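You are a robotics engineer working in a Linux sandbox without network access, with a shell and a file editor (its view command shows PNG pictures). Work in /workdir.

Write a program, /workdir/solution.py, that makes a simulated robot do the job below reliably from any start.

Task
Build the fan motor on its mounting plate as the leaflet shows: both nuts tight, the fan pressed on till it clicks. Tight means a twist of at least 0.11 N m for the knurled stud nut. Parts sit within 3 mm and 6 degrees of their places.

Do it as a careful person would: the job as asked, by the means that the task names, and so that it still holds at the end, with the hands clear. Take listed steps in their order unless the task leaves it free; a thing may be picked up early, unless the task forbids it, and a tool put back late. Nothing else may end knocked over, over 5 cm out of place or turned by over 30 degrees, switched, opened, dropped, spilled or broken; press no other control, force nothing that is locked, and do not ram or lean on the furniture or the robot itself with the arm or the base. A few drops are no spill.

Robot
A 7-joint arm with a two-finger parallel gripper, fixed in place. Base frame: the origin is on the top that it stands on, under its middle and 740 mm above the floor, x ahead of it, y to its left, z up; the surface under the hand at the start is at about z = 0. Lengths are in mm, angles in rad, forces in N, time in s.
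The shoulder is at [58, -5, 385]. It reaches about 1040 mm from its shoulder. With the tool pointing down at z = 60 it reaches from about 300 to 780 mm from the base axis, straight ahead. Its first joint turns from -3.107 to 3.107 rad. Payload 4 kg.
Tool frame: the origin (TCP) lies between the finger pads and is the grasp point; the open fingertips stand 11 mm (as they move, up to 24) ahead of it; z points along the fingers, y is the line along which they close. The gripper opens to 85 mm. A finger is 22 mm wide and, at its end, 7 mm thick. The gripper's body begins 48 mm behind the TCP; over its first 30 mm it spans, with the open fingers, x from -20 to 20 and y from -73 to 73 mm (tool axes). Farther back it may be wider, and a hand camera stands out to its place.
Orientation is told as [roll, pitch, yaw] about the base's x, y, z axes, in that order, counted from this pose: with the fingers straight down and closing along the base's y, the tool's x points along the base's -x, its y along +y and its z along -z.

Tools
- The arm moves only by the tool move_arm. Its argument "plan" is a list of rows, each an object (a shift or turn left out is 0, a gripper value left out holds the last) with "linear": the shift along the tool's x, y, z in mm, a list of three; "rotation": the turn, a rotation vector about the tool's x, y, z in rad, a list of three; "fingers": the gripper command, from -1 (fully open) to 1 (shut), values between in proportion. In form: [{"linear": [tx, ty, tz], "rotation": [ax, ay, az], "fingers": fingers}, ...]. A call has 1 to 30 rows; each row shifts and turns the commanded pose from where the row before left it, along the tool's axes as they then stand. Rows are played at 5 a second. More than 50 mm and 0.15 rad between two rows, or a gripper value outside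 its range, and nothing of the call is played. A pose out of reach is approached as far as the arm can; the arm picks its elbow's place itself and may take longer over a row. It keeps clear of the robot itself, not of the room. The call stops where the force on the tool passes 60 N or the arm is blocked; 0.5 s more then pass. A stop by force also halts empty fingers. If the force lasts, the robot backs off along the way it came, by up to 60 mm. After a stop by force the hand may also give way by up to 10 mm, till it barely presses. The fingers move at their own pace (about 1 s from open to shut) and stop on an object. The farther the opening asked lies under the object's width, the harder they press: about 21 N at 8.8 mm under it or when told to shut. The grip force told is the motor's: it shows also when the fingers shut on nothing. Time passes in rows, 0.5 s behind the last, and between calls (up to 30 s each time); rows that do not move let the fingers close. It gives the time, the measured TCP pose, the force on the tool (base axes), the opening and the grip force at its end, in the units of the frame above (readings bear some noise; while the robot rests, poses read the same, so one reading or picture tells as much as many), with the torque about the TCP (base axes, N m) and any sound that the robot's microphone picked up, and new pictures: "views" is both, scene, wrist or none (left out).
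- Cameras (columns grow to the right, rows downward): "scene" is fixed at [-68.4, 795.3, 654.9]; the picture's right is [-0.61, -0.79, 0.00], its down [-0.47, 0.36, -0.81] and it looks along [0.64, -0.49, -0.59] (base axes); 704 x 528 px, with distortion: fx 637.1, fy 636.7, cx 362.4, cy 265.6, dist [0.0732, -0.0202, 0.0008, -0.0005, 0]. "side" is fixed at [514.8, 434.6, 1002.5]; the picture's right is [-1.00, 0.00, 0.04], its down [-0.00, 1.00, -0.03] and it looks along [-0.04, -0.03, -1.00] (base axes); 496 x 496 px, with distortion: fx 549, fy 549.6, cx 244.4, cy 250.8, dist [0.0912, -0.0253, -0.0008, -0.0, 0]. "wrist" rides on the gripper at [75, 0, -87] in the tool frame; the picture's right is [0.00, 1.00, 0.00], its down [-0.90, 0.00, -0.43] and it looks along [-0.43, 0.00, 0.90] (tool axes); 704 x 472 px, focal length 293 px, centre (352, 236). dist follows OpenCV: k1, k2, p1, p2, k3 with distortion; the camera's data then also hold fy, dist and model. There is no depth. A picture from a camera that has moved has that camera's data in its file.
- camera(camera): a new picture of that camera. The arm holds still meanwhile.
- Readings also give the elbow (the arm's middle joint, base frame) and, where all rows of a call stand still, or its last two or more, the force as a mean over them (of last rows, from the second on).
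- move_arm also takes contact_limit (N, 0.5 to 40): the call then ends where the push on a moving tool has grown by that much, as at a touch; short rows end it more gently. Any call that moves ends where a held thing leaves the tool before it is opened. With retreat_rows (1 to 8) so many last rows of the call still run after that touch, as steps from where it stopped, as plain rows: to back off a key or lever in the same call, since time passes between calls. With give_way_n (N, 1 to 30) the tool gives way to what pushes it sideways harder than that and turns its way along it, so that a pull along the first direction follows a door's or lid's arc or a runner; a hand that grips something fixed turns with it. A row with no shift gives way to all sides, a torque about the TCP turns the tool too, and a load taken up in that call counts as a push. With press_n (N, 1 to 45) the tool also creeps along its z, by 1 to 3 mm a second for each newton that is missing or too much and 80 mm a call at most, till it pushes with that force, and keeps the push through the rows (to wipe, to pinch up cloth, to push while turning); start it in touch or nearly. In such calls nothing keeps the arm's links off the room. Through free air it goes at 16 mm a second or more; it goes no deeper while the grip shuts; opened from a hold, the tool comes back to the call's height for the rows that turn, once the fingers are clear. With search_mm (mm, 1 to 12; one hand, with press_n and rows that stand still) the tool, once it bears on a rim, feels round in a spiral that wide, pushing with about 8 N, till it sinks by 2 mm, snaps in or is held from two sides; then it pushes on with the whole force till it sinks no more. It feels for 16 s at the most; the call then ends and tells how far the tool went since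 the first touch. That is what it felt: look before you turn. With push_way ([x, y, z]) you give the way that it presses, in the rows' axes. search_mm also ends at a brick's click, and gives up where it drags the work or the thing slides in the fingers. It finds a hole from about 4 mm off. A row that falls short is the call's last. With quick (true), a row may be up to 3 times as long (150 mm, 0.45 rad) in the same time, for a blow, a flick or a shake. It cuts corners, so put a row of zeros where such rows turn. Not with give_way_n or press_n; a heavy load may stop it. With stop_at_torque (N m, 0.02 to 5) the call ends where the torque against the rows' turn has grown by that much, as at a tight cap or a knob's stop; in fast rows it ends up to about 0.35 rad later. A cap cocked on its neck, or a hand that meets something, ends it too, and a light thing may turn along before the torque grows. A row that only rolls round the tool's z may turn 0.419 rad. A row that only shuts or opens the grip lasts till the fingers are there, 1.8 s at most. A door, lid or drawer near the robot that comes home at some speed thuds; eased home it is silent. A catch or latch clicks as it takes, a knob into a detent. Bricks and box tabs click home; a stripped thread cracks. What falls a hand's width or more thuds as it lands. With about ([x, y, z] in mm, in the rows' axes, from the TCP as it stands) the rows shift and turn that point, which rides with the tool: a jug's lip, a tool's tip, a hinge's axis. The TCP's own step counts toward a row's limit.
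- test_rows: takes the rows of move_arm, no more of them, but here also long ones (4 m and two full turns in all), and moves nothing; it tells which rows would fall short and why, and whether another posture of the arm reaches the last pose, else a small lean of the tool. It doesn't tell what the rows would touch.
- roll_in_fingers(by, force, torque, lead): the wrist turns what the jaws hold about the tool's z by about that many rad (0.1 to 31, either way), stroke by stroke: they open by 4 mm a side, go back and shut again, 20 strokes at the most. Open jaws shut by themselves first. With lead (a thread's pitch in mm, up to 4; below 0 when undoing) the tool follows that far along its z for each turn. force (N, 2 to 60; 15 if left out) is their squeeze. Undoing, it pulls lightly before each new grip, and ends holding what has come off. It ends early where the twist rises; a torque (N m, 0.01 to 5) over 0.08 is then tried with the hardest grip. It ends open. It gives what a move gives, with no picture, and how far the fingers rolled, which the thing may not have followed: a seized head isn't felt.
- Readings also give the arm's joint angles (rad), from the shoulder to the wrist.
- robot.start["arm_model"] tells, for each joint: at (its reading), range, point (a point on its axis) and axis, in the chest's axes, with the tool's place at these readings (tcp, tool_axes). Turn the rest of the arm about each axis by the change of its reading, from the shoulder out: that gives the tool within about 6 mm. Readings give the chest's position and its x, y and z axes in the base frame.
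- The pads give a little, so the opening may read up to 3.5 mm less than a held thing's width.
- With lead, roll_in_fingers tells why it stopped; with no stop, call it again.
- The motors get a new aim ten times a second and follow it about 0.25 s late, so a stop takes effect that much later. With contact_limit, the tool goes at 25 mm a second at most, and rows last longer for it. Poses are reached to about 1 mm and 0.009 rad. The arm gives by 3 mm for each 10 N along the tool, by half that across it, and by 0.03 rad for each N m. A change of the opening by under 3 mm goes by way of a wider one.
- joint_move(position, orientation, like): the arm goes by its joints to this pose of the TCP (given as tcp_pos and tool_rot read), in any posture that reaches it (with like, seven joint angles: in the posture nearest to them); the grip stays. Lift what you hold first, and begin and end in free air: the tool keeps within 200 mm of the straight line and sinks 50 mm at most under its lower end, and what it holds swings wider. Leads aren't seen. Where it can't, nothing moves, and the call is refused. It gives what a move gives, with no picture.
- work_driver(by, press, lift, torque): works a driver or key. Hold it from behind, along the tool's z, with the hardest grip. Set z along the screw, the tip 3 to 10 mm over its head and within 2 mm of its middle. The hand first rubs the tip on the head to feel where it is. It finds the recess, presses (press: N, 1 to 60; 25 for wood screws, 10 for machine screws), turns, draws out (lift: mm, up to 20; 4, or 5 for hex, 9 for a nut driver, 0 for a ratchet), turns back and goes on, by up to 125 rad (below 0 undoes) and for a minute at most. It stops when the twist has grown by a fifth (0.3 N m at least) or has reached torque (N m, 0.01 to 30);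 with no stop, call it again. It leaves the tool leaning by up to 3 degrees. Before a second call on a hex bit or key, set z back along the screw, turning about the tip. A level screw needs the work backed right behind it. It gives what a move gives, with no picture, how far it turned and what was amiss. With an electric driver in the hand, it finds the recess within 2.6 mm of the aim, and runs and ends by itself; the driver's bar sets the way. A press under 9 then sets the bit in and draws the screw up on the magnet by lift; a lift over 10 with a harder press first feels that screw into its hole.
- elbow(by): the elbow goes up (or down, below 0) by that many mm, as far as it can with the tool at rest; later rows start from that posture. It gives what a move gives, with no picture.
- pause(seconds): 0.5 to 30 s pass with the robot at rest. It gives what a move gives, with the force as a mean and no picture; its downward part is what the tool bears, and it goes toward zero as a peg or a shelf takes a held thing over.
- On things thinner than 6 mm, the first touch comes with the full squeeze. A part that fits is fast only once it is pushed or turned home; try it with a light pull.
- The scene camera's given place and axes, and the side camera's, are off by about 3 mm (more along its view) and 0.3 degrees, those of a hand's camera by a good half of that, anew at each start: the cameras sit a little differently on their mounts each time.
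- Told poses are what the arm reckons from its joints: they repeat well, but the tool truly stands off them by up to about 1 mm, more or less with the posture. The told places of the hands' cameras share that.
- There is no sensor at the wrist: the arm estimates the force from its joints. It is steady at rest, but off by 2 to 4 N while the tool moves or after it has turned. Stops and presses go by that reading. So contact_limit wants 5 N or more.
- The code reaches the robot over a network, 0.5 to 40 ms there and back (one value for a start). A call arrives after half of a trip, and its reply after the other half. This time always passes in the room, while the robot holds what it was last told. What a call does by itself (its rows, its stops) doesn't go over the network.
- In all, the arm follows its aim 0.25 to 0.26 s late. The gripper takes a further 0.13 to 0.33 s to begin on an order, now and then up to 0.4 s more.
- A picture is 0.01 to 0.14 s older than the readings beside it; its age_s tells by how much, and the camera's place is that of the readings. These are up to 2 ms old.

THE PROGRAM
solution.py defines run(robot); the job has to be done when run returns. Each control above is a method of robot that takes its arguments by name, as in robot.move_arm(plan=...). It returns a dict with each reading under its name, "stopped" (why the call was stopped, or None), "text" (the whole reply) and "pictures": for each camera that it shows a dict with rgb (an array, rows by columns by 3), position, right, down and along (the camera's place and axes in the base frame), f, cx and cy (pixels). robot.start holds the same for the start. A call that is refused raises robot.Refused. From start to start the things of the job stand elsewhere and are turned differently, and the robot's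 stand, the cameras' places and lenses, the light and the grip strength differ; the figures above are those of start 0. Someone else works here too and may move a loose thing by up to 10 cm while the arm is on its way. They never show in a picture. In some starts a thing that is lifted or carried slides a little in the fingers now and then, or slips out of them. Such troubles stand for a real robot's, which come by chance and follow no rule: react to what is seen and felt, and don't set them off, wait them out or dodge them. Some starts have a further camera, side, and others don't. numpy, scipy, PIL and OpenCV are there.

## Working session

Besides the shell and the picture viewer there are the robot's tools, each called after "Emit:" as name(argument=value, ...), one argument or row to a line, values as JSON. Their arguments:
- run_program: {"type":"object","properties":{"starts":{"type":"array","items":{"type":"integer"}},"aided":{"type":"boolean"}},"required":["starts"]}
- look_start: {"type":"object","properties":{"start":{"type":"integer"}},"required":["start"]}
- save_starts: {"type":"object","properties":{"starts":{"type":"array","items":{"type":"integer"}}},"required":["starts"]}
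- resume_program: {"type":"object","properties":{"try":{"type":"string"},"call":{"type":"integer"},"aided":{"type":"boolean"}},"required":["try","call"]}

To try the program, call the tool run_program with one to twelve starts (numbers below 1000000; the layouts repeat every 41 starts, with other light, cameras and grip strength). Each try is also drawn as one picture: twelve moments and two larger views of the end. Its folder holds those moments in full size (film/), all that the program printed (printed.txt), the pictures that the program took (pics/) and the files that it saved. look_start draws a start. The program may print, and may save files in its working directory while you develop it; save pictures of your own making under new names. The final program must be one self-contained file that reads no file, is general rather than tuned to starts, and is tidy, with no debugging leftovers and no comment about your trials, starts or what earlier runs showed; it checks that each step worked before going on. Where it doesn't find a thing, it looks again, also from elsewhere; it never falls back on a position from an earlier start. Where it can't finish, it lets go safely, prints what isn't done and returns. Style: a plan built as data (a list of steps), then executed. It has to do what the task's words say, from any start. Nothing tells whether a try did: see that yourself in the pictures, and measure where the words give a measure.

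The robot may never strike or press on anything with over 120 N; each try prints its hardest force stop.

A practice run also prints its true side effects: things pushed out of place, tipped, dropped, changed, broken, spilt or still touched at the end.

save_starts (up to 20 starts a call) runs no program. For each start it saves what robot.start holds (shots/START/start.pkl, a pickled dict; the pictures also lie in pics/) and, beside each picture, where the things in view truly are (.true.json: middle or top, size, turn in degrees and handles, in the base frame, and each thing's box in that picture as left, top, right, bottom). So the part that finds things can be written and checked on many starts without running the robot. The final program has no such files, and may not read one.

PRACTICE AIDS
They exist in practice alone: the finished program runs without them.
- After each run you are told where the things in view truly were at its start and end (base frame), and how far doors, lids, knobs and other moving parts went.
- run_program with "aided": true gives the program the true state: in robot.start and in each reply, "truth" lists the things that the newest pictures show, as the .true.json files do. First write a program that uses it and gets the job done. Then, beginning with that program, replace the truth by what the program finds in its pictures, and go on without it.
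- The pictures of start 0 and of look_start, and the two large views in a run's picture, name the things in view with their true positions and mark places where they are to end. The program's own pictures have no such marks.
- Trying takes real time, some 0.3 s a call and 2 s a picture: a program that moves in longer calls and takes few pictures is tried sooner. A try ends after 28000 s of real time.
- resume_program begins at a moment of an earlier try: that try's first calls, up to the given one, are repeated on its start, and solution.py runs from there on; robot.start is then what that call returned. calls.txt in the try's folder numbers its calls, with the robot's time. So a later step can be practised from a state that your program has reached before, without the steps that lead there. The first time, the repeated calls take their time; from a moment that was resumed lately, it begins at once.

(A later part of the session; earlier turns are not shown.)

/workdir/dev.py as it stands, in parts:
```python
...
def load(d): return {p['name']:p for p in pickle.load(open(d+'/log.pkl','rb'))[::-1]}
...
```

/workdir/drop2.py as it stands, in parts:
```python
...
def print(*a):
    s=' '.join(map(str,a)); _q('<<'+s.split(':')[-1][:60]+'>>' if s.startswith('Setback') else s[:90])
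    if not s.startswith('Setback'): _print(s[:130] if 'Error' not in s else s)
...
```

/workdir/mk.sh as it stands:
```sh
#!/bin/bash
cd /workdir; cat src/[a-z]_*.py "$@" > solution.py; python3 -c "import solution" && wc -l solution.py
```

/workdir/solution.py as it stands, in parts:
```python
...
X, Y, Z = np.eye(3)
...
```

```bash
cd /workdir && for d in runs/026_start* runs/029_start*; do echo $d; grep tighten $d/sum.txt | sed -E 's/[0-9]+\.[0-9]+\/[0-9]+\///g' | cut -c1-150; awk '/===== 10nut_tighten/{f=1} /===== 11nut/{f=0} f' $d/trace.txt | grep -E "^[0-9]+ [0-9.]+ 28 " | sed -E 's/.* F //' | cut -c1-70 | tail -2; done
```

```text
runs/026_start59
428 10nut_tighten P0.66(-0.2 -0.9 -155 -151 -148 -145 -142 -140 -137 -180 178
756 12nut_tighten P0.83(0.2 0.1 -155 -152 -148 -145 -143 -140 -138 177 176
[0.8, -3.8, 1.5] [0.12, 0.21, 0.15] w 16.1 23.7 el 665 [ 0.2 -0.3  0.7
[-0.6, -3.2, 0.8] [0.24, 0.06, 0.27] w 16.1 29.2 el 667 [ 0.2 -0.2  0.
runs/026_start60
425 10nut_tighten P0.72(0.7 1.2 -172 -170 -170 -168 -167 -167 -166 169 167
752 12nut_tighten P0.81(1.0 1.6 -171 -171 -171 -170 -168 -168 -167 166
[1.0, 0.4, 1.0] [-0.03, 0.18, 0.0] w 16.1 29.2 el 663 [ 0.3 -0.3  0.7 
[1.0, -0.1, 1.0] [0.03, 0.15, 0.03] w 16.1 23.2 el 664 [ 0.3 -0.3  0.7
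runs/026_start61
419 10nut_tighten P0.74(-0.7 -0.5 174 176 176 177 179 -179 -178 153 151
746 12nut_tighten P0.83(-0.2 -0.3 174 175 176 178 178 -179 -177 151 149
[0.5, 0.1, 0.6] [-0.08, -0.11, 0.2] w 15.6 25.6 el 668 [ 0.2 -0.2  0.7
[1.4, 0.0, 0.7] [-0.21, 0.16, 0.18] w 15.6 26.2 el 668 [ 0.2 -0.2  0.7
runs/026_start62
427 10nut_tighten P0.69(-0.2 0.1 -173 -171 -170 -169 -169 -167 -166 170 168
754 12nut_tighten P0.74(-0.3 1.1 -173 -172 -171 -169 -169 -168 -167 168 167
[-2.6, -1.7, 0.1] [0.35, -0.45, 0.14] w 15.8 26.4 el 665 [ 0.3 -0.3  0
[-1.5, -2.5, 1.1] [0.34, -0.18, 0.15] w 15.8 26.9 el 666 [ 0.3 -0.3  0
runs/026_start63
419 10nut_tighten P0.68(-0.4 -0.4 173 175 176 179 -179 -176 -171 159 157
746 12nut_tighten P0.80(-0.7 0.7 173 174 176 178 -179 -177 -175 156 154
[1.3, -1.4, 2.9] [-0.04, 0.18, 0.07] w 16.1 25.1 el 643 [ 0.2 -0.3  0.
[1.2, 0.0, 2.6] [-0.13, 0.01, -0.01] w 16.1 24.9 el 645 [ 0.2 -0.2  0.
runs/026_start64
414 10nut_tighten P0.75(-0.0 0.0 176 177 179 -178 -177 -175 -172 152 150
740 12nut_tighten P0.81(-0.0 0.1 176 177 179 -179 -177 -175 -173 149 147
[0.6, 1.4, -0.3] [-0.17, 0.07, 0.07] w 15.6 24.2 el 667 [ 0.2 -0.2  0.
[0.6, 0.0, 2.3] [0.06, 0.1, 0.1] w 15.6 23.5 el 667 [ 0.2 -0.2  0.7 -1
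runs/026_start65
417 10nut_tighten P0.67(0.3 0.9 173 174 173 174 175 176 178 151 148
739 12nut_tighten P0.75(0.2 1.1 173 173 176 178 180 -180 -177 148 147
[-0.4, 0.4, 1.1] [0.04, -0.05, 0.02] w 15.6 25.6 el 666 [ 0.2 -0.3  0.
[-1.3, -0.2, 1.7] [0.03, -0.12, 0.01] w 15.6 25.3 el 665 [ 0.2 -0.3  0
runs/026_start66
423 10nut_tighten P0.69(0.3 -1.9 173 175 177 179 -178 -175 -171 161 159
741 12nut_tighten P0.70(0.2 -1.6 173 175 178 -180 -177 -174 -171 158 156
[-0.7, -0.5, 1.5] [-0.12, -0.02, -0.01] w 16.1 23.8 el 666 [ 0.2 -0.3 
[-1.7, -0.8, 1.1] [0.07, -0.18, 0.01] w 16.1 23.1 el 667 [ 0.2 -0.3  0
runs/026_start67
464 10nut_tighten P0.72(-0.1 1.2 177 178 180 -177 -174 -172 -170 162 161
791 12nut_tighten P0.81(0.0 1.7 177 179 -179 -176 -174 -173 -171 159 157
[0.6, 0.1, -0.5] [0.05, -0.04, 0.11] w 16.0 21.9 el 664 [ 0.3 -0.3  0.
[0.6, -0.3, -1.1] [0.04, -0.02, 0.19] w 16.0 22.6 el 665 [ 0.3 -0.3  0
runs/026_start68
421 10nut_tighten P0.73(-0.1 0.6 -174 -172 -170 -169 -168 -167 -166 169 168
745 12nut_tighten P0.76(-0.4 1.1 -174 -172 -171 -168 -167 -167 -165 166 165
[-1.4, -3.5, 3.1] [0.02, 0.06, -0.1] w 16.0 23.7 el 664 [ 0.2 -0.3  0.
[-2.9, -2.9, 0.5] [0.01, -0.21, 0.02] w 16.0 23.8 el 666 [ 0.2 -0.3  0
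runs/026_start69
442 10nut_tighten P0.69(-0.5 0.1 -173 -171 -170 -170 -169 -170 -168 173 171
764 12nut_tighten P0.80(-0.1 0.4 -173 -172 -171 -170 -168 -167 -166 170 168
[1.8, -0.3, 1.2] [0.0, 0.2, 0.1] w 15.6 24.6 el 663 [ 0.3 -0.3  0.7 -1
[0.8, -0.1, 2.2] [0.05, 0.15, 0.02] w 15.6 25.1 el 663 [ 0.3 -0.3  0.7
runs/026_start70
429 10nut_tighten P0.69(-0.8 0.3 -173 -173 -171 -171 -169 -168 -167 165 163
758 12nut_tighten P0.79(-0.7 0.8 -173 -172 -171 -170 -168 -166 -165 163 161
[2.1, -1.0, -1.4] [0.15, 0.24, 0.19] w 16.0 26.4 el 669 [ 0.  -0.1  0.
[1.4, -0.7, -2.2] [0.07, 0.11, 0.32] w 16.0 24.1 el 668 [ 0.1 -0.1  0.
runs/029_start100
423 10nut_tighten P0.77(-0.5 0.7 -153 -145 -142 -139 -135 -131 -127 -162 -163
772 12nut_tighten P0.86(-0.1 0.9 -148 -145 -142 -140 -138 -137 -133 -160 -161
[-1.3, -2.6, 1.7] [0.14, -0.01, 0.1] w 15.6 21.7 el 666 [ 0.2 -0.2  0.
[-3.3, -4.2, 2.2] [0.37, -0.29, 0.26] w 15.6 21.2 el 667 [ 0.2 -0.2  0
runs/029_start108
454 10nut_tighten P0.68(-0.8 -0.1 177 179 -179 -177 -176 -173 -171 155 153
782 12nut_tighten P0.76(-1.1 -0.5 178 179 -179 -177 -175 -173 -171 152
[0.5, -1.6, 0.5] [0.14, 0.09, -0.01] w 16.0 25.0 el 665 [ 0.3 -0.3  0.
[-1.9, -0.5, 1.0] [-0.02, -0.22, -0.12] w 15.5 31.7 el 665 [ 0.3 -0.3 
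```

```bash
cd /workdir && ls runs/029_start100 runs/028_start100; cat runs/028_start100/printed.txt; sed -n 235,335p runs/028_start100/calls.txt | cut -c1-160
```

```text
runs/028_start100:
calls.txt
film
film.png
pics
printed.txt
solution.py

runs/029_start100:
calls.txt
film
film.png
log.pkl
pics
printed.txt
solution.py
sum.txt
trace.txt
Setback with the second upper spacer: it slipped out of the fingers.
Setback with the second upper spacer: the fingers met something beside it.
Setback with the second upper spacer: the fingers met something beside it.
Setback with the second upper spacer: the fingers met something beside it.
Stopped, as no spacer is to be seen where the hand can take it. Not done: mount the second upper spacer, mount the upper bracket, mount the first nut, tighten the first nut, mount the second nut, tighten the second nut, mount the fan, press the fan.
235 360.6 s move_arm
236 360.6 s camera
237 363.9 s test_rows
238 365.2 s move_arm
239 367.7 s move_arm
240 369.2 s move_arm
241 369.9 s move_arm
242 371.0 s move_arm
243 372.1 s move_arm
244 373.6 s move_arm
245 376.3 s move_arm
246 376.3 s camera
247 377.5 s move_arm
248 380.2 s move_arm
249 380.2 s camera
250 384.0 s move_arm
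251 384.0 s camera
252 385.3 s move_arm
253 385.3 s camera
254 388.9 s test_rows
255 392.2 s move_arm
256 393.8 s move_arm
257 393.8 s camera
258 396.6 s test_rows
259 397.9 s move_arm
260 400.2 s move_arm
261 400.9 s move_arm
262 402.0 s move_arm
263 403.1 s move_arm
264 404.6 s move_arm
265 408.0 s move_arm
266 408.0 s camera
267 409.9 s move_arm
268 409.9 s camera
269 412.2 s move_arm
270 412.2 s camera
271 413.5 s move_arm
272 413.5 s camera
273 414.9 s test_rows
274 419.8 s move_arm
275 423.2 s elbow
276 424.7 s move_arm
277 424.7 s camera
278 426.4 s move_arm
279 431.3 s move_arm
280 432.1 s elbow
281 432.1 s camera
282 435.9 s move_arm
283 436.0 s camera
284 439.6 s move_arm
285 439.6 s camera
286 443.3 s move_arm
287 443.3 s camera
288 444.5 s move_arm
289 444.5 s camera
290 448.5 s test_rows
291 454.2 s move_arm
292 455.7 s move_arm
293 455.7 s camera
294 459.5 s test_rows
295 460.8 s move_arm
296 463.4 s move_arm
297 464.7 s move_arm
298 465.4 s move_arm
299 466.5 s move_arm
300 467.6 s move_arm
301 469.1 s move_arm
302 474.8 s move_arm
303 474.8 s camera
304 476.1 s move_arm
305 476.1 s camera
306 477.4 s move_arm
307 478.7 s move_arm
308 478.7 s camera
309 482.6 s move_arm
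310 482.6 s camera
311 486.3 s move_arm
312 486.3 s camera
313 490.2 s move_arm
314 490.2 s camera
315 491.4 s move_arm
316 491.4 s camera
317 493.1 s move_arm
318 493.1 s camera
319 494.3 s move_arm
320 494.3 s camera
321 495.6 s test_rows
322 500.8 s move_arm
323 501.8 s elbow
324 503.2 s move_arm
325 503.2 s camera
326 504.8 s move_arm
327 509.9 s move_arm
328 510.7 s elbow
329 510.7 s camera
330 511.9 s move_arm
331 511.9 s camera
332 513.3 s move_arm
333 516.2 s move_arm
334 516.2 s camera
335 520.5 s move_arm
```

```bash
cd /workdir && cat mont.py; ls runs/028_start100/pics | sed -n 1,200p | grep png | tr '\n' ' '; cat base1.py | head -40; grep -n "=====" runs/029_start100/trace.txt; awk '/===== 10nut_tighten/{f=1} /===== 11nut/{f=0} f' runs/029_start100/trace.txt | tail -22 | cut -c1-200
```

```text
import sys,cv2,numpy as np
def mont(files,out,cols=3,w=None):
    ims=[cv2.imread(f) if isinstance(f,str) else f for f in files]
    if w: ims=[cv2.resize(i,(w,int(i.shape[0]*w/i.shape[1])),interpolation=cv2.INTER_AREA if w<i.shape[1] else cv2.INTER_CUBIC) for i in ims]
    H=max(i.shape[0] for i in ims);W=max(i.shape[1] for i in ims)
    rows=(len(ims)+cols-1)//cols
    M=np.zeros((rows*H,cols*W,3),np.uint8)
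    for k,i in enumerate(ims):
        M[k//cols*H:k//cols*H+i.shape[0],k%cols*W:k%cols*W+i.shape[1]]=i
    cv2.imwrite(out,M)
if __name__=='__main__':
    mont(sys.argv[4:],sys.argv[1],int(sys.argv[2]),int(sys.argv[3]) or None)
000_scene.png 000_side.png 000_wrist.png 005_wrist.png 008_wrist.png 010_wrist.png 014_wrist.png 016_wrist.png 019_wrist.png 022_wrist.png 026_wrist.png 038_wrist.png 055_wrist.png 060_wrist.png 072_wrist.png 087_wrist.png 092_wrist.png 104_wrist.png 119_wrist.png 123_wrist.png 134_wrist.png 149_wrist.png 153_wrist.png 164_wrist.png 179_wrist.png 183_wrist.png 194_wrist.png 210_wrist.png 215_wrist.png 226_wrist.png 240_wrist.png 244_wrist.png 258_wrist.png 261_wrist.png 263_wrist.png 265_wrist.png 270_wrist.png 280_wrist.png 284_wrist.png 286_wrist.png 288_wrist.png 292_wrist.png 302_wrist.png 304_wrist.png 306_wrist.png 308_wrist.png 314_wrist.png 318_wrist.png 320_wrist.png 322_wrist.png 325_wrist.png 327_wrist.png 331_wrist.png 342_wrist.png 344_wrist.png 347_wrist.png 349_wrist.png 351_wrist.png 353_wrist.png 355_wrist.png 358_wrist.png 360_wrist.png 365_wrist.png 369_wrist.png 371_wrist.png 374_wrist.png 377_wrist.png 380_wrist.png 382_wrist.png 384_wrist.png 387_wrist.png 389_wrist.png 391_wrist.png 394_wrist.png 396_wrist.png 400_wrist.png 402_wrist.png 404_wrist.png 406_wrist.png 408_wrist.png 411_wrist.png 413_wrist.png 415_wrist.png 417_wrist.png 419_wrist.png 421_wrist.png 425_wrist.png 427_wrist.png 429_wrist.png 431_wrist.png 433_wrist.png 435_wrist.png 438_wrist.png import numpy as np, pickle, time
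from scipy.spatial.transform import Rotation as Rot
R0=np.diag([-1.,1.,-1.])
def rot_of(rpy): return Rot.from_euler('xyz',rpy).as_matrix()@R0
def Rz(a): return Rot.from_euler('z',a).as_matrix()
def down(yaw,tilt=0.): return Rz(yaw)@R0@Rot.from_euler('y',tilt).as_matrix()
def tip(w): return np.sqrt(57.5**2-(w/2-5.5)**2)-33
def fing(w): return float(np.clip(1-2*w/85,-1,1))
CAM=np.array([75.,0,-87]); ALONG=np.array([-0.43,0,0.903])
SKIP=('clock','tcp_pos','tool_rot','ft_force','torque','grip_width','finger_force','joint','elbow','chest')
class Arm:
    def __init__(s,robot):
        s.r=robot; s.last=robot.start; s.log=[]; s.sync()
    def sync(s): s.ap=s.p; s.aR=s.R
    @property
    def p(s): return np.array(s.last['tcp_pos'],float)
    @property
    def R(s): return rot_of(s.last['tool_rot'])
    def show(s,tag):
        l=s.last
        extra=[x for x in l['text'].split('\n') if not x.startswith(SKIP)]
        print(f"{l['clock']:6.1f} {tag:10s}",l['tcp_pos'],'e',np.round(s.p-s.ap,1),np.round(Rot.from_matrix(s.R@s.aR.T).as_rotvec()*1000).astype(int),'F',l['ft_force'],'T',l['torque'],'w',l['grip_width'],l['finger_force'],extra or '')
    def go(s,p,R=None,step=40,turn=0.14,w=None,tag=None,**k):
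        R=s.aR if R is None else R; p=np.array(p,float)
        rv=Rot.from_matrix(s.aR.T@R).as_rotvec()
        n=int(max(1,np.ceil(np.linalg.norm(p-s.ap)/step),np.ceil(np.linalg.norm(rv)/turn)))
        rows=[];Rc=s.aR
        for i in range(n):
            rows.append({'linear':(Rc.T@(p-s.ap)/n).tolist(),'rotation':(rv/n).tolist()})
            Rc=Rc@Rot.from_rotvec(rv/n).as_matrix()
        if w is not None: rows[0]['fingers']=fing(w)
        s.ap=p; s.aR=R
        for i in range(0,len(rows),30):
            s.last=s.r.move_arm(plan=rows[i:i+30],**k)
            if s.last['stopped']: break
        if tag or s.last['stopped']: s.show(tag or 'STOP')
        if s.last['stopped']: s.sync()
        return s.last
    def z(s,z,**k): return s.go([s.ap[0],s.ap[1],z],**k)
    def grip(s,w,tag=None):
23:===== 0bracket_mount
48:===== 1spacer_mount
73:===== 2spacer_mount
98:===== 3frame_mount
123:===== 4coil_mount
147:===== 5rotor_mount
174:===== 6spacer_mount
199:===== 7spacer_mount
223:===== 8bracket_mount
249:===== 9nut_mount
274:===== 10nut_tighten
460:===== 11nut_mount
477:===== 11nut_mount
506:===== 12nut_tighten
692:===== 13fan_mount
717:===== 14fan_press
442 659.7 1  [469.3, 304.5, 116.3] [-0.004, -0.002, 2.358] e [ 0.2  0.4 -0.2] F [0.0, -0.1, 1.7] [0.12, 0.05, 0.21] w 21.8 0.0 el 666 [ 0.2 -0.2  0.7 -1.2] 
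443 660.8 3  [469.1, 304.4, 116.1] [-0.004, -0.002, 2.358] e [-0.3  0.4 -0.2] F [0.0, -0.1, 1.4] [0.05, 0.03, 0.2] w 21.8 0.0 el 666 [ 0.2 -0.2  0.7 -1.2] 
444 pic 10nut_tighten#53
445 665.2 19  [470.0, 304.4, 116.2] [-0.003, -0.001, -2.365] e [ 0.6  0.4 -0.1] F [-1.2, -0.3, 1.3] [0.17, -0.07, 0.11] w 21.8 0.1 el 663 [-0.2  0.2  0.7 -0.1] 
446 pic 10nut_tighten#54
NUT 0.69 [468.44, 304.17, 88.78] [-163.0]
447 666.4 1  [469.9, 304.5, 116.1] [-0.003, -0.001, -2.363] e [ 0.3  0.3 -0.2] F [-1.2, -0.2, 1.2] [0.21, 0.0, 0.13] w 16.0 20.8 el 663 [-0.2  0.2  0.7 -0.1] 
448 672.5 28  [469.2, 304.1, 116.1] [0.004, -0.002, 2.363] e [-0.4 -0.1 -0.2] F [-1.1, -3.5, 1.3] [0.12, 0.0, 0.22] w 16.0 21.0 el 666 [ 0.2 -0.2  0.7 -1.2] 
449 673.6 1  [469.8, 304.5, 116.3] [0.0, -0.001, 2.358] e [0.2 0.3 0. ] F [0.7, -0.5, 0.6] [0.18, 0.1, 0.01] w 21.8 0.1 el 667 [ 0.2 -0.2  0.7 -1.2] 
450 675.3 4  [469.4, 304.4, 116.0] [-0.004, 0.005, -2.358] e [-0.2  0.2 -0.3] F [-0.9, -1.2, 1.1] [0.21, -0.14, 0.12] w 21.8 0.1 el 665 [-0.2  0.2  0.7 -0. ] 
451 676.6 1  [469.5, 304.4, 116.0] [-0.002, 0.005, -2.367] e [-0.1  0.2 -0.3] F [-1.0, -2.3, 1.8] [0.32, -0.13, 0.11] w 16.0 20.8 el 665 [-0.2  0.2  0.7 -0.1] 
452 682.7 28  [469.1, 304.2, 116.0] [0.003, -0.002, 2.358] e [-0.5  0.  -0.3] F [-0.7, -1.9, 3.0] [-0.16, 0.18, 0.14] w 16.0 20.4 el 666 [ 0.2 -0.2  0.7 -1.2] 
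453 683.8 1  [469.8, 305.3, 116.6] [-0.002, 0.0, 2.358] e [0.2 1.1 0.3] F [0.4, 0.8, 3.4] [-0.09, 0.07, 0.02] w 21.8 0.0 el 667 [ 0.2 -0.2  0.7 -1.2] 
454 685.5 4  [469.2, 304.9, 116.2] [0.0, -0.003, -2.36] e [-0.4  0.7 -0.1] F [-1.1, -0.7, 1.9] [0.12, -0.06, 0.13] w 21.8 0.1 el 663 [-0.2  0.2  0.7 -0.1] 
455 686.6 1  [469.5, 304.4, 115.9] [0.0, 0.005, -2.361] e [-0.1  0.2 -0.4] F [-0.6, -1.8, 2.0] [0.11, -0.2, 0.16] w 16.0 21.1 el 665 [-0.2  0.2  0.7 -0.1] 
456 692.7 28  [468.7, 304.4, 116.1] [0.002, -0.002, 2.362] e [-0.9  0.2 -0.2] F [-1.3, -2.6, 1.7] [0.14, -0.01, 0.1] w 15.6 21.7 el 666 [ 0.2 -0.2  0.7 -1.2] 
457 694.0 1  [469.4, 304.1, 116.9] [0.0, -0.002, 2.36] e [-0.2 -0.1  0.6] F [0.1, -0.5, 1.3] [0.21, 0.13, 0.09] w 21.8 0.0 el 666 [ 0.2 -0.2  0.7 -1.2] 
458 695.7 4  [469.3, 304.2, 116.5] [0.002, 0.002, -2.356] e [-0.3  0.   0.2] F [-1.8, -0.4, 2.3] [0.46, -0.31, 0.23] w 21.8 0.0 el 664 [-0.2  0.2  0.7 -0. ] 
459 696.8 1  [469.3, 304.2, 116.5] [0.002, 0.002, -2.358] e [-0.3  0.   0.2] F [-1.8, -0.7, 2.3] [0.47, -0.3, 0.28] w 15.6 20.9 el 664 [-0.2  0.2  0.7 -0. ] 
460 702.9 28  [469.2, 303.9, 116.2] [0.004, 0.0, 2.361] e [-0.4 -0.3 -0.1] F [-3.3, -4.2, 2.2] [0.37, -0.29, 0.26] w 15.6 21.2 el 667 [ 0.2 -0.2  0.7 -1.2] 
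461 704.2 1  [469.2, 304.3, 116.0] [-0.002, 0.0, 2.362] e [-0.4  0.1 -0.3] F [-1.4, -0.7, 1.4] [0.16, -0.13, 0.14] w 21.8 0.2 el 667 [ 0.2 -0.2  0.7 -1.2] 
462 705.3 3  [469.4, 303.9, 165.1] [-0.002, 0.0, 2.362] e [-0.2 -0.3  0.1] F [-1.3, -1.5, 1.4] [0.42, -0.18, -0.08] w 21.8 0.1 el 693 [ 0.2 -0.2  0.8 -1.2] 
```

```bash
cd /workdir && P=runs/028_start100/pics; python mont.py v/f100.png 3 600 $P/258_wrist.png $P/261_wrist.png $P/265_wrist.png $P/270_wrist.png $P/292_wrist.png $P/331_wrist.png; awk '{print}' runs/029_start100/calls.txt | grep -n "704.2\|705.3\|702.9"; sed -n 40,60p base1.py
```

```text
460:460 702.9 s move_arm
461:461 704.2 s move_arm
462:462 705.3 s move_arm
    def grip(s,w,tag=None):
        s.last=s.r.move_arm(plan=[{'fingers':fing(w)}])
        if tag: s.show(tag)
    def snap(s,name,cam='wrist'):
        r=s.r.camera(camera=cam); pic=dict(r['pictures'][cam]); pic['name']=name; pic['tcp']=s.p; pic['R']=s.R; pic['truth']=r.get('truth'); pic['w']=s.last['grip_width']; pic['q']=s.last['joint angles']
        s.log.append(pic); return pic
    def save(s,fn='log.pkl'): pickle.dump(s.log,open(fn,'wb'))
```

View /workdir/v/f100.png

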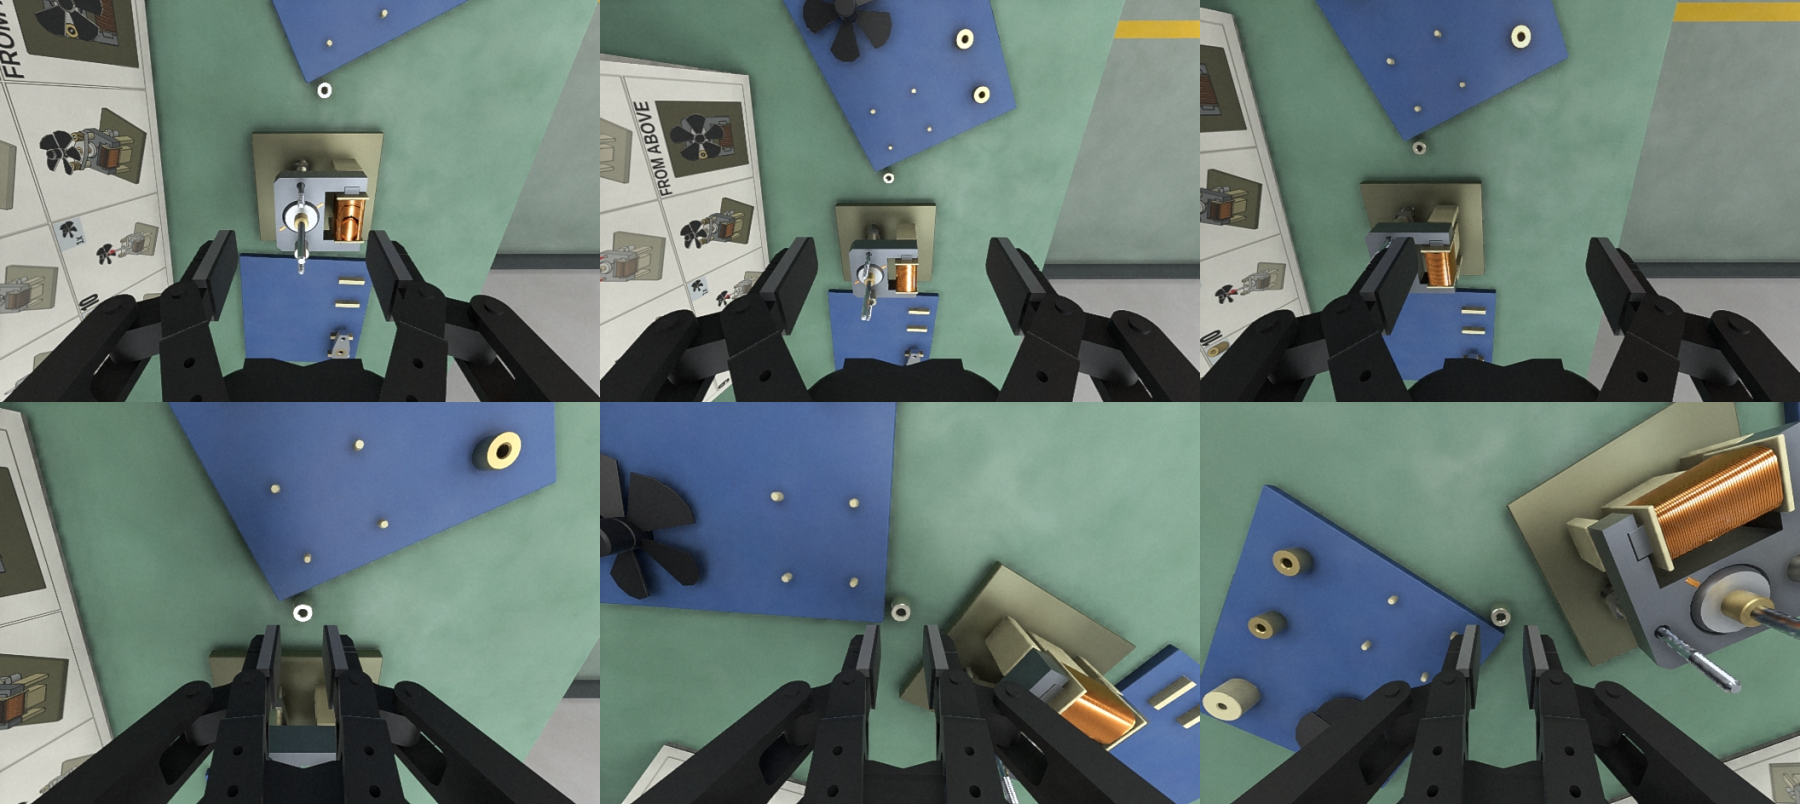

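```bash
cd /workdir
cat > exp_tw.py <<'E'
import numpy as np, pickle
def run(robot):
    out=[]
    def roll(a,n=1,still=0): return robot.move_arm(plan=[{'rotation':[0,0,a/n]}]*n+[{}]*still)
    def grip(f): return robot.move_arm(plan=[{'fingers':f}])
    def yaw():
        r=robot.camera(camera='wrist'); return [(t['yaw'],t['centre']) for t in r['truth'] if 'nut' in t['name'] and t['centre'][2]>80]
    roll(-0.55,3); print(yaw())
    for rep in range(22):
        shut=rep%3!=2
        roll(-0.48,3); roll(0.06)
        if shut: grip(1)
        for k in range(14):
            r=roll(0.03); out.append((rep,shut,k,r['tool_rot'][2],r['torque'][2],r['grip_width'],r['finger_force']))
        if shut: grip(1-2*22/85)
        if rep%7==0: print(rep,yaw())
    pickle.dump(out,open('tw.pkl','wb'))
    robot.move_arm(plan=[{'linear':[0,0,-25]}]*2)
E
cp exp_tw.py solution.py
```

```text
(no output)
```

Emit:
resume_program(
  try="029_start100",
  call=461,
  aided=true,
)

```text
start 100: the program ran to its end; ended at 999 s after 389 calls; force stops 0; side effects: none; picture: runs/030_start100/film.png
truly, at the start (base frame, mm): bearing bracket middle [686.0, 361.0, 19.0], turned 177.0 degrees; bearing bracket middle [582.0, 366.0, 19.0], turned 177.0 degrees; stud spacer middle [305.0, 327.0, 15.0], turned -155.0 degrees; stud spacer middle [267.0, 310.0, 15.0], turned -155.0 degrees; stud spacer middle [285.0, 370.0, 15.0], turned -155.0 degrees; stud spacer middle [247.0, 352.0, 15.0], turned -155.0 degrees; laminated motor frame middle [679.0, 271.0, 17.0], turned 177.0 degrees; field coil middle [579.0, 275.0, 24.0], turned -177.0 degrees; rotor middle [134.0, 368.0, 63.0], turned -155.0 degrees; knurled stud nut middle [251.0, 420.0, 14.0], turned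 -155.0 degrees; knurled stud nut middle [204.0, 398.0, 14.0], turned -155.0 degrees; fan middle [178.0, 291.0, 21.0], turned -155.0 degrees; rotor board middle [209.0, 343.0, 12.0], turned -155.0 degrees
truly, at the end (base frame, mm): bearing bracket middle [440.0, 304.0, 84.0], turned 180.0 degrees; bearing bracket middle [440.0, 304.0, 30.0], turned -180.0 degrees; stud spacer middle [469.0, 304.0, 41.0], turned -157.0 degrees; stud spacer middle [469.0, 304.0, 73.0], turned -155.0 degrees; stud spacer middle [411.0, 304.0, 41.0], turned -154.0 degrees; stud spacer middle [411.0, 305.0, 73.0], turned -161.0 degrees; laminated motor frame middle [440.0, 320.0, 57.0], turned 180.0 degrees; field coil middle [440.0, 346.0, 57.0], turned 180.0 degrees; rotor middle [440.0, 304.0, 73.0], turned -151.0 degrees; knurled stud nut middle [469.0, 304.0, 94.0], turned -178.0 degrees; knurled stud nut middle [204.0, 398.0, 14.0], turned -155.0 degrees; fan middle [178.0, 291.0, 21.0], turned -155.0 degrees; motor mounting plate middle [440.0, 320.0, 52.0], turned 180.0 degrees; core board middle [631.0, 307.0, 8.0], turned 177.0 degrees; motor leaflet middle [427.0, 59.0, 133.0], turned 172.0 degrees; rotor board middle [209.0, 344.0, 12.0], turned -155.0 degrees
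[(-167.0, [469.0, 304.0, 94.0])]
0 [(-168.0, [469.0, 304.0, 94.0])]
7 [(-173.0, [469.0, 304.0, 94.0])]
14 [(-176.0, [469.0, 304.0, 94.0])]
21 [(-178.0, [469.0, 304.0, 94.0])]
```

```bash
cd /workdir && ./mk.sh && cat > t41.py <<'E'
import pickle,numpy as np
o=np.array(pickle.load(open('runs/030_start100/tw.pkl','rb')),float)
ny=np.interp(o[:,0],[0,7,14,21],[-168,-173,-176,-178])
ph=(np.degrees(o[:,3])-ny)%22.5
s=o[:,1]>0
print('control',o[~s,4].mean(),o[~s,4].std(),'grip',o[s,4].mean(),o[s,4].std(),o[s,6].mean())
for k in range(14):
    a=s&(o[:,2]==k); b=~s&(o[:,2]==k)
    print(k,round(o[a,4].mean(),3),round(o[b,4].mean(),3),round(o[a,5].mean(),2))
for p in range(9):
    a=s&(ph>=p*2.5)&(ph<p*2.5+2.5)&(o[:,2]>1)
    print('ph',p*2.5,a.sum(),round(o[a,4].mean(),3),round(o[a,4].std()/np.sqrt(a.sum()),3))
E
python t41.py
```

```text
1260 solution.py
control 0.05112244897959183 0.08651863846689778 grip 0.1635714285714286 0.09172478058926965 20.774285714285718
0 0.185 0.08 16.0
1 0.185 0.069 16.0
2 0.158 0.11 16.0
3 0.132 0.109 15.97
4 0.131 0.067 15.92
5 0.136 0.044 15.87
6 0.155 0.006 15.81
7 0.175 -0.023 15.79
8 0.18 0.011 15.76
9 0.163 0.043 15.71
10 0.155 0.027 15.79
11 0.17 0.039 15.84
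12 0.184 0.034 15.89
13 0.182 0.1 16.0
ph 0.0 18 0.192 0.026
ph 2.5 16 0.153 0.024
ph 5.0 21 0.186 0.019
ph 7.5 22 0.192 0.019
ph 10.0 21 0.18 0.017
ph 12.5 21 0.15 0.019
ph 15.0 22 0.126 0.016
ph 17.5 19 0.151 0.017
ph 20.0 20 0.11 0.022
```

```bash
cd /workdir && cat > exp_tw2.py <<'E'
import numpy as np, pickle
def run(robot):
    out=[]; Y=[]
    def roll(a,n=1,still=0): return robot.move_arm(plan=[{'rotation':[0,0,a/n]}]*n+[{}]*still)
    def grip(f): return robot.move_arm(plan=[{'fingers':f}])
    def yaw():
        r=robot.camera(camera='wrist'); return [t['yaw'] for t in r['truth'] if 'nut' in t['name'] and t['centre'][2]>80]+[t['yaw'] for t in r['truth'] if 'plate' in t['name']]
    grip(1); r=roll(-0.1)
    for rep in range(50):
        if rep%3==0: Y.append((rep,r['tool_rot'][2],yaw()))
        for d in (-1,1):
            for k in range(14):
                r=roll(0.1*d); out.append((rep,d,k,r['tool_rot'][2],r['torque'][2],r['grip_width'],r['finger_force']))
    pickle.dump((out,Y),open('tw.pkl','wb')); print(Y[::4])
    grip(1-2*22/85)
    robot.move_arm(plan=[{'linear':[0,0,-25]}]*2)
E
cp exp_tw2.py solution.py
```

```text
(no output)
```

Emit:
resume_program(
  try="029_start100",
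  call=461,
  aided=true,
)

```text
start 100: the program ran to its end; ended at 1705 s after 1421 calls; force stops 0; side effects: none; picture: runs/031_start100/film.png
truly, at the start (base frame, mm): bearing bracket middle [686.0, 361.0, 19.0], turned 177.0 degrees; bearing bracket middle [582.0, 366.0, 19.0], turned 177.0 degrees; stud spacer middle [305.0, 327.0, 15.0], turned -155.0 degrees; stud spacer middle [267.0, 310.0, 15.0], turned -155.0 degrees; stud spacer middle [285.0, 370.0, 15.0], turned -155.0 degrees; stud spacer middle [247.0, 352.0, 15.0], turned -155.0 degrees; laminated motor frame middle [679.0, 271.0, 17.0], turned 177.0 degrees; field coil middle [579.0, 275.0, 24.0], turned -177.0 degrees; rotor middle [134.0, 368.0, 63.0], turned -155.0 degrees; knurled stud nut middle [251.0, 420.0, 14.0], turned -155.0 degrees; knurled stud nut middle [204.0, 398.0, 14.0], turned -155.0 degrees; fan middle [178.0, 291.0, 21.0], turned -155.0 degrees; rotor board middle [209.0, 343.0, 12.0], turned -155.0 degrees
truly, at the end (base frame, mm): bearing bracket middle [440.0, 304.0, 84.0], turned 180.0 degrees; bearing bracket middle [440.0, 304.0, 30.0], turned -180.0 degrees; stud spacer middle [469.0, 304.0, 41.0], turned -157.0 degrees; stud spacer middle [469.0, 305.0, 73.0], turned -155.0 degrees; stud spacer middle [411.0, 305.0, 41.0], turned -154.0 degrees; stud spacer middle [411.0, 304.0, 73.0], turned -161.0 degrees; laminated motor frame middle [440.0, 320.0, 57.0], turned 180.0 degrees; field coil middle [440.0, 346.0, 57.0], turned 180.0 degrees; rotor middle [440.0, 304.0, 73.0], turned -150.0 degrees; knurled stud nut middle [469.0, 304.0, 94.0], turned -156.0 degrees; knurled stud nut middle [204.0, 398.0, 14.0], turned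 -155.0 degrees; fan middle [178.0, 291.0, 21.0], turned -155.0 degrees; motor mounting plate middle [440.0, 320.0, 52.0], turned -180.0 degrees; core board middle [631.0, 307.0, 8.0], turned 177.0 degrees; motor leaflet middle [427.0, 59.0, 133.0], turned 172.0 degrees; rotor board middle [209.0, 344.0, 12.0], turned -155.0 degrees
[(0, 2.459, [-167.0, -180.0]), (12, 2.468, [-155.0, -180.0]), (24, 2.468, [-155.0, -180.0]), (36, 2.466, [-156.0, -180.0]), (48, 2.464, [-156.0, -180.0])]
```

```bash
cd /workdir && ./mk.sh && cat > t42.py <<'E'
import pickle,numpy as np
o,Y=pickle.load(open('runs/031_start100/tw.pkl','rb')); o=np.array(o,float)
print([(y[0],y[2][0]) for y in Y])
o=o[o[:,0]>3]
for d in (1,-1):
  for k in range(14):
    a=(o[:,1]==d)&(o[:,2]==k); h=np.unwrap(o[a,3]).mean()%(2*np.pi)
    print(d,k,round(-155.5+np.degrees(h-2.467)),round(o[a,4].mean(),3),round(o[a,4].std()/np.sqrt(a.sum()),3),round(o[a,5].mean(),2))
E
python t42.py
```

```text
1260 solution.py
[(0, -167.0), (3, -164.0), (6, -157.0), (9, -155.0), (12, -155.0), (15, -155.0), (18, -155.0), (21, -155.0), (24, -155.0), (27, -155.0), (30, -154.0), (33, -156.0), (36, -156.0), (39, -156.0), (42, -155.0), (45, -155.0), (48, -156.0)]
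1 0 -81 0.11 0.013 15.61
1 1 -87 0.093 0.015 15.61
1 2 -93 0.116 0.014 15.62
1 3 -98 0.123 0.015 15.62
1 4 -104 0.141 0.015 15.61
1 5 -110 0.137 0.014 15.61
1 6 -116 0.134 0.014 15.77
1 7 -121 0.132 0.016 16.0
1 8 -127 0.13 0.016 15.99
1 9 -133 0.126 0.013 15.99
1 10 -138 0.133 0.012 15.83
1 11 -144 0.146 0.013 15.62
1 12 -150 0.161 0.013 15.85
1 13 -156 0.176 0.014 15.99
-1 0 -150 0.06 0.015 15.63
-1 1 -144 0.041 0.012 15.97
-1 2 -139 0.03 0.013 16.0
-1 3 -133 0.052 0.016 15.98
-1 4 -127 0.033 0.013 15.72
-1 5 -122 0.025 0.015 15.62
-1 6 -116 0.029 0.014 15.62
-1 7 -110 0.038 0.014 15.6
-1 8 -104 0.052 0.014 15.61
-1 9 -99 0.055 0.013 15.62
-1 10 -93 0.078 0.014 15.62
-1 11 -87 0.054 0.014 15.6
-1 12 -81 0.059 0.014 15.61
-1 13 -76 0.068 0.013 15.62
```

```bash
cd /workdir && cat > exp_tw3.py <<'E'
import numpy as np, pickle
def run(robot):
    out=[]; rng=np.random.default_rng(1)
    def roll(a,n=1,**k): return robot.move_arm(plan=[{'rotation':[0,0,a/n]}]*n,**k)
    def grip(f): return robot.move_arm(plan=[{'fingers':f}])
    def yaw():
        r=robot.camera(camera='wrist'); return [t['yaw'] for t in r['truth'] if 'nut' in t['name'] and t['centre'][2]>80][0]
    r=roll(-0.78,3)
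    for rep in range(280):
        if rep%10==0: y=yaw()
        shut=rep%4!=3; T=[0.06,0.08,0.10,0.12,0.14,0.16,0.18][rep%7]
        now=r['tool_rot'][2]%(2*np.pi); to=np.pi+rng.uniform(-.2,.2)
        roll(now-to,2); a=robot.pause(seconds=0.8)
        b=grip(1) if shut else a
        c=roll(0.05,8,stop_at_torque=T)
        r=grip(1-2*22/85) if shut else c
        out.append((rep,shut,T,y,b['tool_rot'][2],c['tool_rot'][2],bool(c['stopped']),a['torque'][2],b['torque'][2],c['torque'][2],r['torque'][2]))
    pickle.dump(out,open('tw.pkl','wb'))
    robot.move_arm(plan=[{'linear':[0,0,-25]}]*2)
E
cp exp_tw3.py solution.py
```

```text
(no output)
```

Emit:
resume_program(
  try="029_start100",
  call=461,
  aided=true,
)

```text
start 100: the program ran to its end; ended at 2431 s after 1290 calls; force stops 0; side effects: none; picture: runs/032_start100/film.png
truly, at the start (base frame, mm): bearing bracket middle [686.0, 361.0, 19.0], turned 177.0 degrees; bearing bracket middle [582.0, 366.0, 19.0], turned 177.0 degrees; stud spacer middle [305.0, 327.0, 15.0], turned -155.0 degrees; stud spacer middle [267.0, 310.0, 15.0], turned -155.0 degrees; stud spacer middle [285.0, 370.0, 15.0], turned -155.0 degrees; stud spacer middle [247.0, 352.0, 15.0], turned -155.0 degrees; laminated motor frame middle [679.0, 271.0, 17.0], turned 177.0 degrees; field coil middle [579.0, 275.0, 24.0], turned -177.0 degrees; rotor middle [134.0, 368.0, 63.0], turned -155.0 degrees; knurled stud nut middle [251.0, 420.0, 14.0], turned -155.0 degrees; knurled stud nut middle [204.0, 398.0, 14.0], turned -155.0 degrees; fan middle [178.0, 291.0, 21.0], turned -155.0 degrees; rotor board middle [209.0, 343.0, 12.0], turned -155.0 degrees
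truly, at the end (base frame, mm): bearing bracket middle [441.0, 304.0, 84.0], turned 180.0 degrees; bearing bracket middle [441.0, 304.0, 30.0], turned 180.0 degrees; stud spacer middle [469.0, 304.0, 41.0], turned -157.0 degrees; stud spacer middle [470.0, 304.0, 73.0], turned -155.0 degrees; stud spacer middle [411.0, 304.0, 41.0], turned -154.0 degrees; stud spacer middle [411.0, 304.0, 73.0], turned -161.0 degrees; laminated motor frame middle [441.0, 319.0, 57.0], turned 180.0 degrees; field coil middle [441.0, 345.0, 57.0], turned 179.0 degrees; rotor middle [441.0, 304.0, 73.0], turned -151.0 degrees; knurled stud nut middle [470.0, 304.0, 94.0], turned 163.0 degrees; knurled stud nut middle [204.0, 398.0, 14.0], turned -155.0 degrees; fan middle [178.0, 291.0, 21.0], turned -155.0 degrees; motor mounting plate middle [441.0, 320.0, 52.0], turned 180.0 degrees; core board middle [631.0, 307.0, 8.0], turned 177.0 degrees; motor leaflet middle [427.0, 59.0, 133.0], turned 172.0 degrees; rotor board middle [209.0, 344.0, 12.0], turned -155.0 degrees
```

```bash
cd /workdir && ./mk.sh && cat > t43.py <<'E'
import pickle,numpy as np,sys
o=np.array(pickle.load(open(f'runs/{sys.argv[1]}/tw.pkl','rb')),float)
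s=o[:,1]>0
print('yaw',o[::10,3])
for T in np.unique(o[:,2]):
    a=s&(o[:,2]==T); b=~s&(o[:,2]==T)
    print(T,'fired',int(o[a,6].sum()),'/',a.sum(),'control',int(o[b,6].sum()),'/',b.sum())
print('rest bias',o[:,7].mean(),'control growth',(o[~s,9]-o[~s,8]).mean(),(o[~s,9]-o[~s,8]).std())
print('grip',(o[s,8]-o[s,7]).mean(),(o[s,8]-o[s,7]).std(),'growth',(o[s,9]-o[s,8]).mean(),'drop',(o[s,9]-o[s,10]).mean(),(o[s,9]-o[s,10]).std())
ny=np.interp(o[:,0],o[::10,0],np.degrees(np.unwrap(np.radians(o[::10,3]))))
ph=(np.degrees(o[:,5])-ny)%22.5
for p in range(9):
    a=s&(ph>=p*2.5)&(ph<p*2.5+2.5)&(o[:,6]==0)
    if a.any(): print('ph',p*2.5,a.sum(),'drop',round((o[a,9]-o[a,10]).mean(),3),'growth',round((o[a,9]-o[a,7]).mean(),3))
E
python t43.py 032_start100
```

```text
1260 solution.py
yaw [-167. -168. -169. -171. -172. -173. -174. -175. -176. -177. -177. -178.
 -178.  179.  178.  176.  176.  176.  173.  171.  170.  170.  169.  169.
  168.  167.  166.  165.]
0.06 fired 29 / 30 control 5 / 10
0.08 fired 17 / 30 control 2 / 10
0.1 fired 17 / 30 control 1 / 10
0.12 fired 9 / 30 control 1 / 10
0.14 fired 6 / 30 control 3 / 10
0.16 fired 8 / 30 control 1 / 10
0.18 fired 0 / 30 control 0 / 10
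rest bias 0.0008571428571428583 control growth 0.01785714285714286 0.1539470489407024
grip 0.0012857142857142863 0.04649387349005075 growth 0.019333333333333334 drop 0.023761904761904762 0.055210769102986695
ph 0.0 19 drop 0.065 growth 0.029
ph 2.5 13 drop 0.064 growth -0.042
ph 5.0 3 drop 0.037 growth 0.047
ph 7.5 13 drop 0.027 growth 0.005
ph 10.0 6 drop 0.042 growth -0.05
ph 12.5 23 drop 0.032 growth 0.049
ph 15.0 15 drop 0.023 growth -0.023
ph 17.5 13 drop 0.053 growth -0.012
ph 20.0 19 drop 0.051 growth 0.026
```

```bash
cd /workdir
for d in runs/026_start* runs/029_start108; do echo -n "$d "; awk '/===== 9nut_mount/{f=1} /===== 10nut/{f=0} f' $d/trace.txt | grep -oE " w 1[456]\.[0-9] [0-9.]+" | tail -1 | tr '\n' ' '; awk '/===== 10nut_tighten/{f=1} /===== 11nut/{f=0} f' $d/trace.txt | tail -2 | head -1 | cut -c1-70; done
```

```text
runs/026_start59  w 16.1 31.9 462 714.7 1  [469.9, 303.3, 116.5] [0.0, 0.002, 2.37] e [0.3 0.1 0.2] 
runs/026_start60  w 15.6 33.2 461 708.7 1  [469.3, 304.3, 115.7] [0.002, -0.002, 2.372] e [ 0.4 -0.4
runs/026_start61  w 16.0 29.2 460 702.1 1  [468.8, 303.9, 116.7] [0.002, 0.003, 2.369] e [-0.3  0.1 
runs/026_start62  w 15.8 29.4 463 711.9 1  [469.4, 304.0, 116.4] [0.003, -0.005, 2.363] e [-0.2  0.1
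runs/026_start63  w 16.1 24.6 460 703.2 1  [518.6, 304.3, 115.3] [0.004, 0.0, 2.372] e [ 0.1  0.3 -0
runs/026_start64  w 16.0 33.8 459 696.7 1  [468.8, 304.6, 116.0] [0.002, -0.002, 2.365] e [-0.6  0.4
runs/026_start65  w 15.9 27.5 463 695.4 1  [468.9, 304.0, 115.8] [-0.004, -0.002, 2.368] e [0.1 0.3 
runs/026_start66  w 16.1 23.9 464 698.3 1  [469.1, 303.8, 116.3] [-0.003, -0.002, 2.372] e [-0.3 -0.
runs/026_start67  w 16.0 21.8 482 747.8 1  [469.0, 304.0, 116.3] [0.0, -0.004, 2.369] e [-0.1 -0.2 -
runs/026_start68  w 16.0 24.0 462 701.1 1  [469.0, 304.8, 116.1] [-0.005, -0.003, 2.361] e [-0.   0.
runs/026_start69  w 16.0 24.7 483 720.0 1  [468.6, 303.9, 114.8] [-0.002, -0.002, 2.37] e [-0.4 -0.2
runs/026_start70  w 16.0 39.6 463 716.4 1  [468.9, 303.8, 115.7] [-0.004, -0.002, 2.367] e [-0.1 -0.
runs/029_start108  w 16.0 38.0 478 739.3 1  [468.7, 304.4, 116.3] [-0.003, 0.0, 2.36] e [-0.3  0.3  0
```

```bash
cd /workdir && cat > exp_tw4.py <<'E'
import numpy as np, pickle
def run(robot):
    out=[]; S=dict(r=robot.start,crack=False)
    def do(plan,**k):
        S['r']=r=robot.move_arm(plan=plan,**k)
        if 'crack' in r['text']: S['crack']=True; print('CRACK',yaw())
        return r
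    def roll(a,n=1,**k): return do([{'rotation':[0,0,a/n]}]*n,**k)
    def grip(w): return do([{'fingers':float(np.clip(1-2*w/85,-1,1))}])
    def to(a): return roll(S['r']['tool_rot'][2]%(2*np.pi)-(np.pi-a),5)
    def yaw():
        r=robot.camera(camera='wrist'); y=[t['yaw'] for t in r['truth'] if 'nut' in t['name'] and t['centre'][2]>80][0]; p=[t['yaw'] for t in r['truth'] if 'plate' in t['name']][0]
        return int((y-(p%360-180)+173+260)%360-260)
    print('start',yaw())
    for pinch in (2,3,5,7,10,16,2,3,5,7,10,16):
        for _ in range(6):
            y=yaw()
            if y>45: break
            to(0.75); grip(0); roll(-min(1.5,np.radians(55-y)),6); grip(22)
        to(-0.78); f=grip(16-pinch)['finger_force']; roll(1.56,4); grip(22)
        print('from',y,'force',f,'stall',yaw())
    T={0:0.06,5:0.12,16:0.2}
    for rep in range(70):
        for pinch in T:
            to(np.random.uniform(-.4,0)); robot.pause(seconds=0.6)
            f=grip(16-pinch)['finger_force'] if pinch else 0
            b=S['r']; c=roll(0.4,2,stop_at_torque=T[pinch]); fired=bool(c['stopped'])
            if rep==0 and fired: print(c['stopped'])
            if pinch: grip(22)
            out.append((rep,pinch,f,T[pinch],fired,b['torque'][2],c['torque'][2],S['r']['torque'][2]))
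            T[pinch]=max(0.02,T[pinch]+(0.015 if fired else -0.015))
        if S['crack']: break
    pickle.dump(out,open('tw.pkl','wb'))
    o=np.array(out)
    for p in T:
        a=(o[:,1]==p)&(o[:,0]>5); print('pinch',p,'F',o[a,2].mean().round(1),'T50',o[a,3].mean().round(3),'drop',(o[a,6]-o[a,7]).mean().round(3))
    ys=[yaw()]
    for k in range(80):
        if S['crack']: break
        to(-0.75); grip(0); roll(1.5,30); grip(22)
        if k%5==4: ys.append(yaw())
    print(ys)
    robot.move_arm(plan=[{'linear':[0,0,-25]}]*2)
E
cp exp_tw4.py solution.py
```

```text
(no output)
```

Emit:
resume_program(
  try="026_start70",
  call=463,
  aided=true,
)

```text
start 70: the program ran to its end; ended at 2867 s after 1386 calls; force stops 0; side effects: none; picture: runs/033_start70/film.png
truly, at the start (base frame, mm): bearing bracket middle [732.0, 350.0, 19.0], turned 144.0 degrees; bearing bracket middle [647.0, 410.0, 19.0], turned 144.0 degrees; stud spacer middle [333.0, 262.0, 15.0], turned -173.0 degrees; stud spacer middle [292.0, 257.0, 15.0], turned -173.0 degrees; stud spacer middle [328.0, 308.0, 15.0], turned -173.0 degrees; stud spacer middle [286.0, 304.0, 15.0], turned -173.0 degrees; laminated motor frame middle [678.0, 278.0, 17.0], turned 144.0 degrees; field coil middle [596.0, 335.0, 24.0], turned 150.0 degrees; rotor middle [184.0, 354.0, 63.0], turned -173.0 degrees; knurled stud nut middle [311.0, 367.0, 14.0], turned -173.0 degrees; knurled stud nut middle [260.0, 361.0, 14.0], turned -173.0 degrees; fan middle [201.0, 268.0, 21.0], turned -173.0 degrees; motor leaflet middle [458.0, 67.0, 133.0], turned 173.0 degrees; motor mounting plate middle [440.0, 320.0, 52.0], turned 180.0 degrees; rotor board middle [248.0, 307.0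, 12.0], turned -173.0 degrees; core board middle [657.0, 334.0, 8.0], turned 144.0 degrees
truly, at the end (base frame, mm): bearing bracket middle [440.0, 304.0, 84.0], turned 179.0 degrees; bearing bracket middle [440.0, 303.0, 30.0], turned 180.0 degrees; stud spacer middle [411.0, 304.0, 41.0], turned -173.0 degrees; stud spacer middle [411.0, 304.0, 73.0], turned -174.0 degrees; stud spacer middle [469.0, 303.0, 41.0], turned -174.0 degrees; stud spacer middle [469.0, 304.0, 73.0], turned -172.0 degrees; laminated motor frame middle [440.0, 319.0, 57.0], turned 180.0 degrees; field coil middle [440.0, 345.0, 57.0], turned 180.0 degrees; rotor middle [440.0, 304.0, 73.0], turned -174.0 degrees; knurled stud nut middle [469.0, 304.0, 94.0], turned 146.0 degrees; knurled stud nut middle [259.0, 361.0, 14.0], turned -173.0 degrees; fan middle [201.0, 268.0, 21.0], turned -173.0 degrees; motor mounting plate middle [440.0, 320.0, 52.0], turned 180.0 degrees; motor leaflet middle [458.0, 67.0, 133.0], turned 173.0 degrees; core board middle [657.0, 334.0, 8.0], turned 144.0 degrees; rotor board middle [248.0, 307.0, 12.0], turned -173.0 degrees
start -28
from 56 force 6.6 stall 13
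from 55 force 14.9 stall 2
from 55 force 25.0 stall -10
from 55 force 40.3 stall -24
from 55 force 36.1 stall -21
from 54 force 39.4 stall -25
from 54 force 6.4 stall 11
from 55 force 15.0 stall 1
from 55 force 25.7 stall -9
from 55 force 39.8 stall -24
from 54 force 36.7 stall -21
from 56 force 39.8 stall -23
stopped in row 2: the torque grew by the amount asked; the commanded pose is now the measured one
pinch 0 F 0.0 T50 0.055 drop 0.0
pinch 5 F 18.9 T50 0.146 drop 0.003
pinch 16 F 38.3 T50 0.207 drop 0.009
[-41, -41, -41, -41, -41, -41, -41, -41, -41, -41, -41, -41, -41, -41, -41, -41, -41]
```

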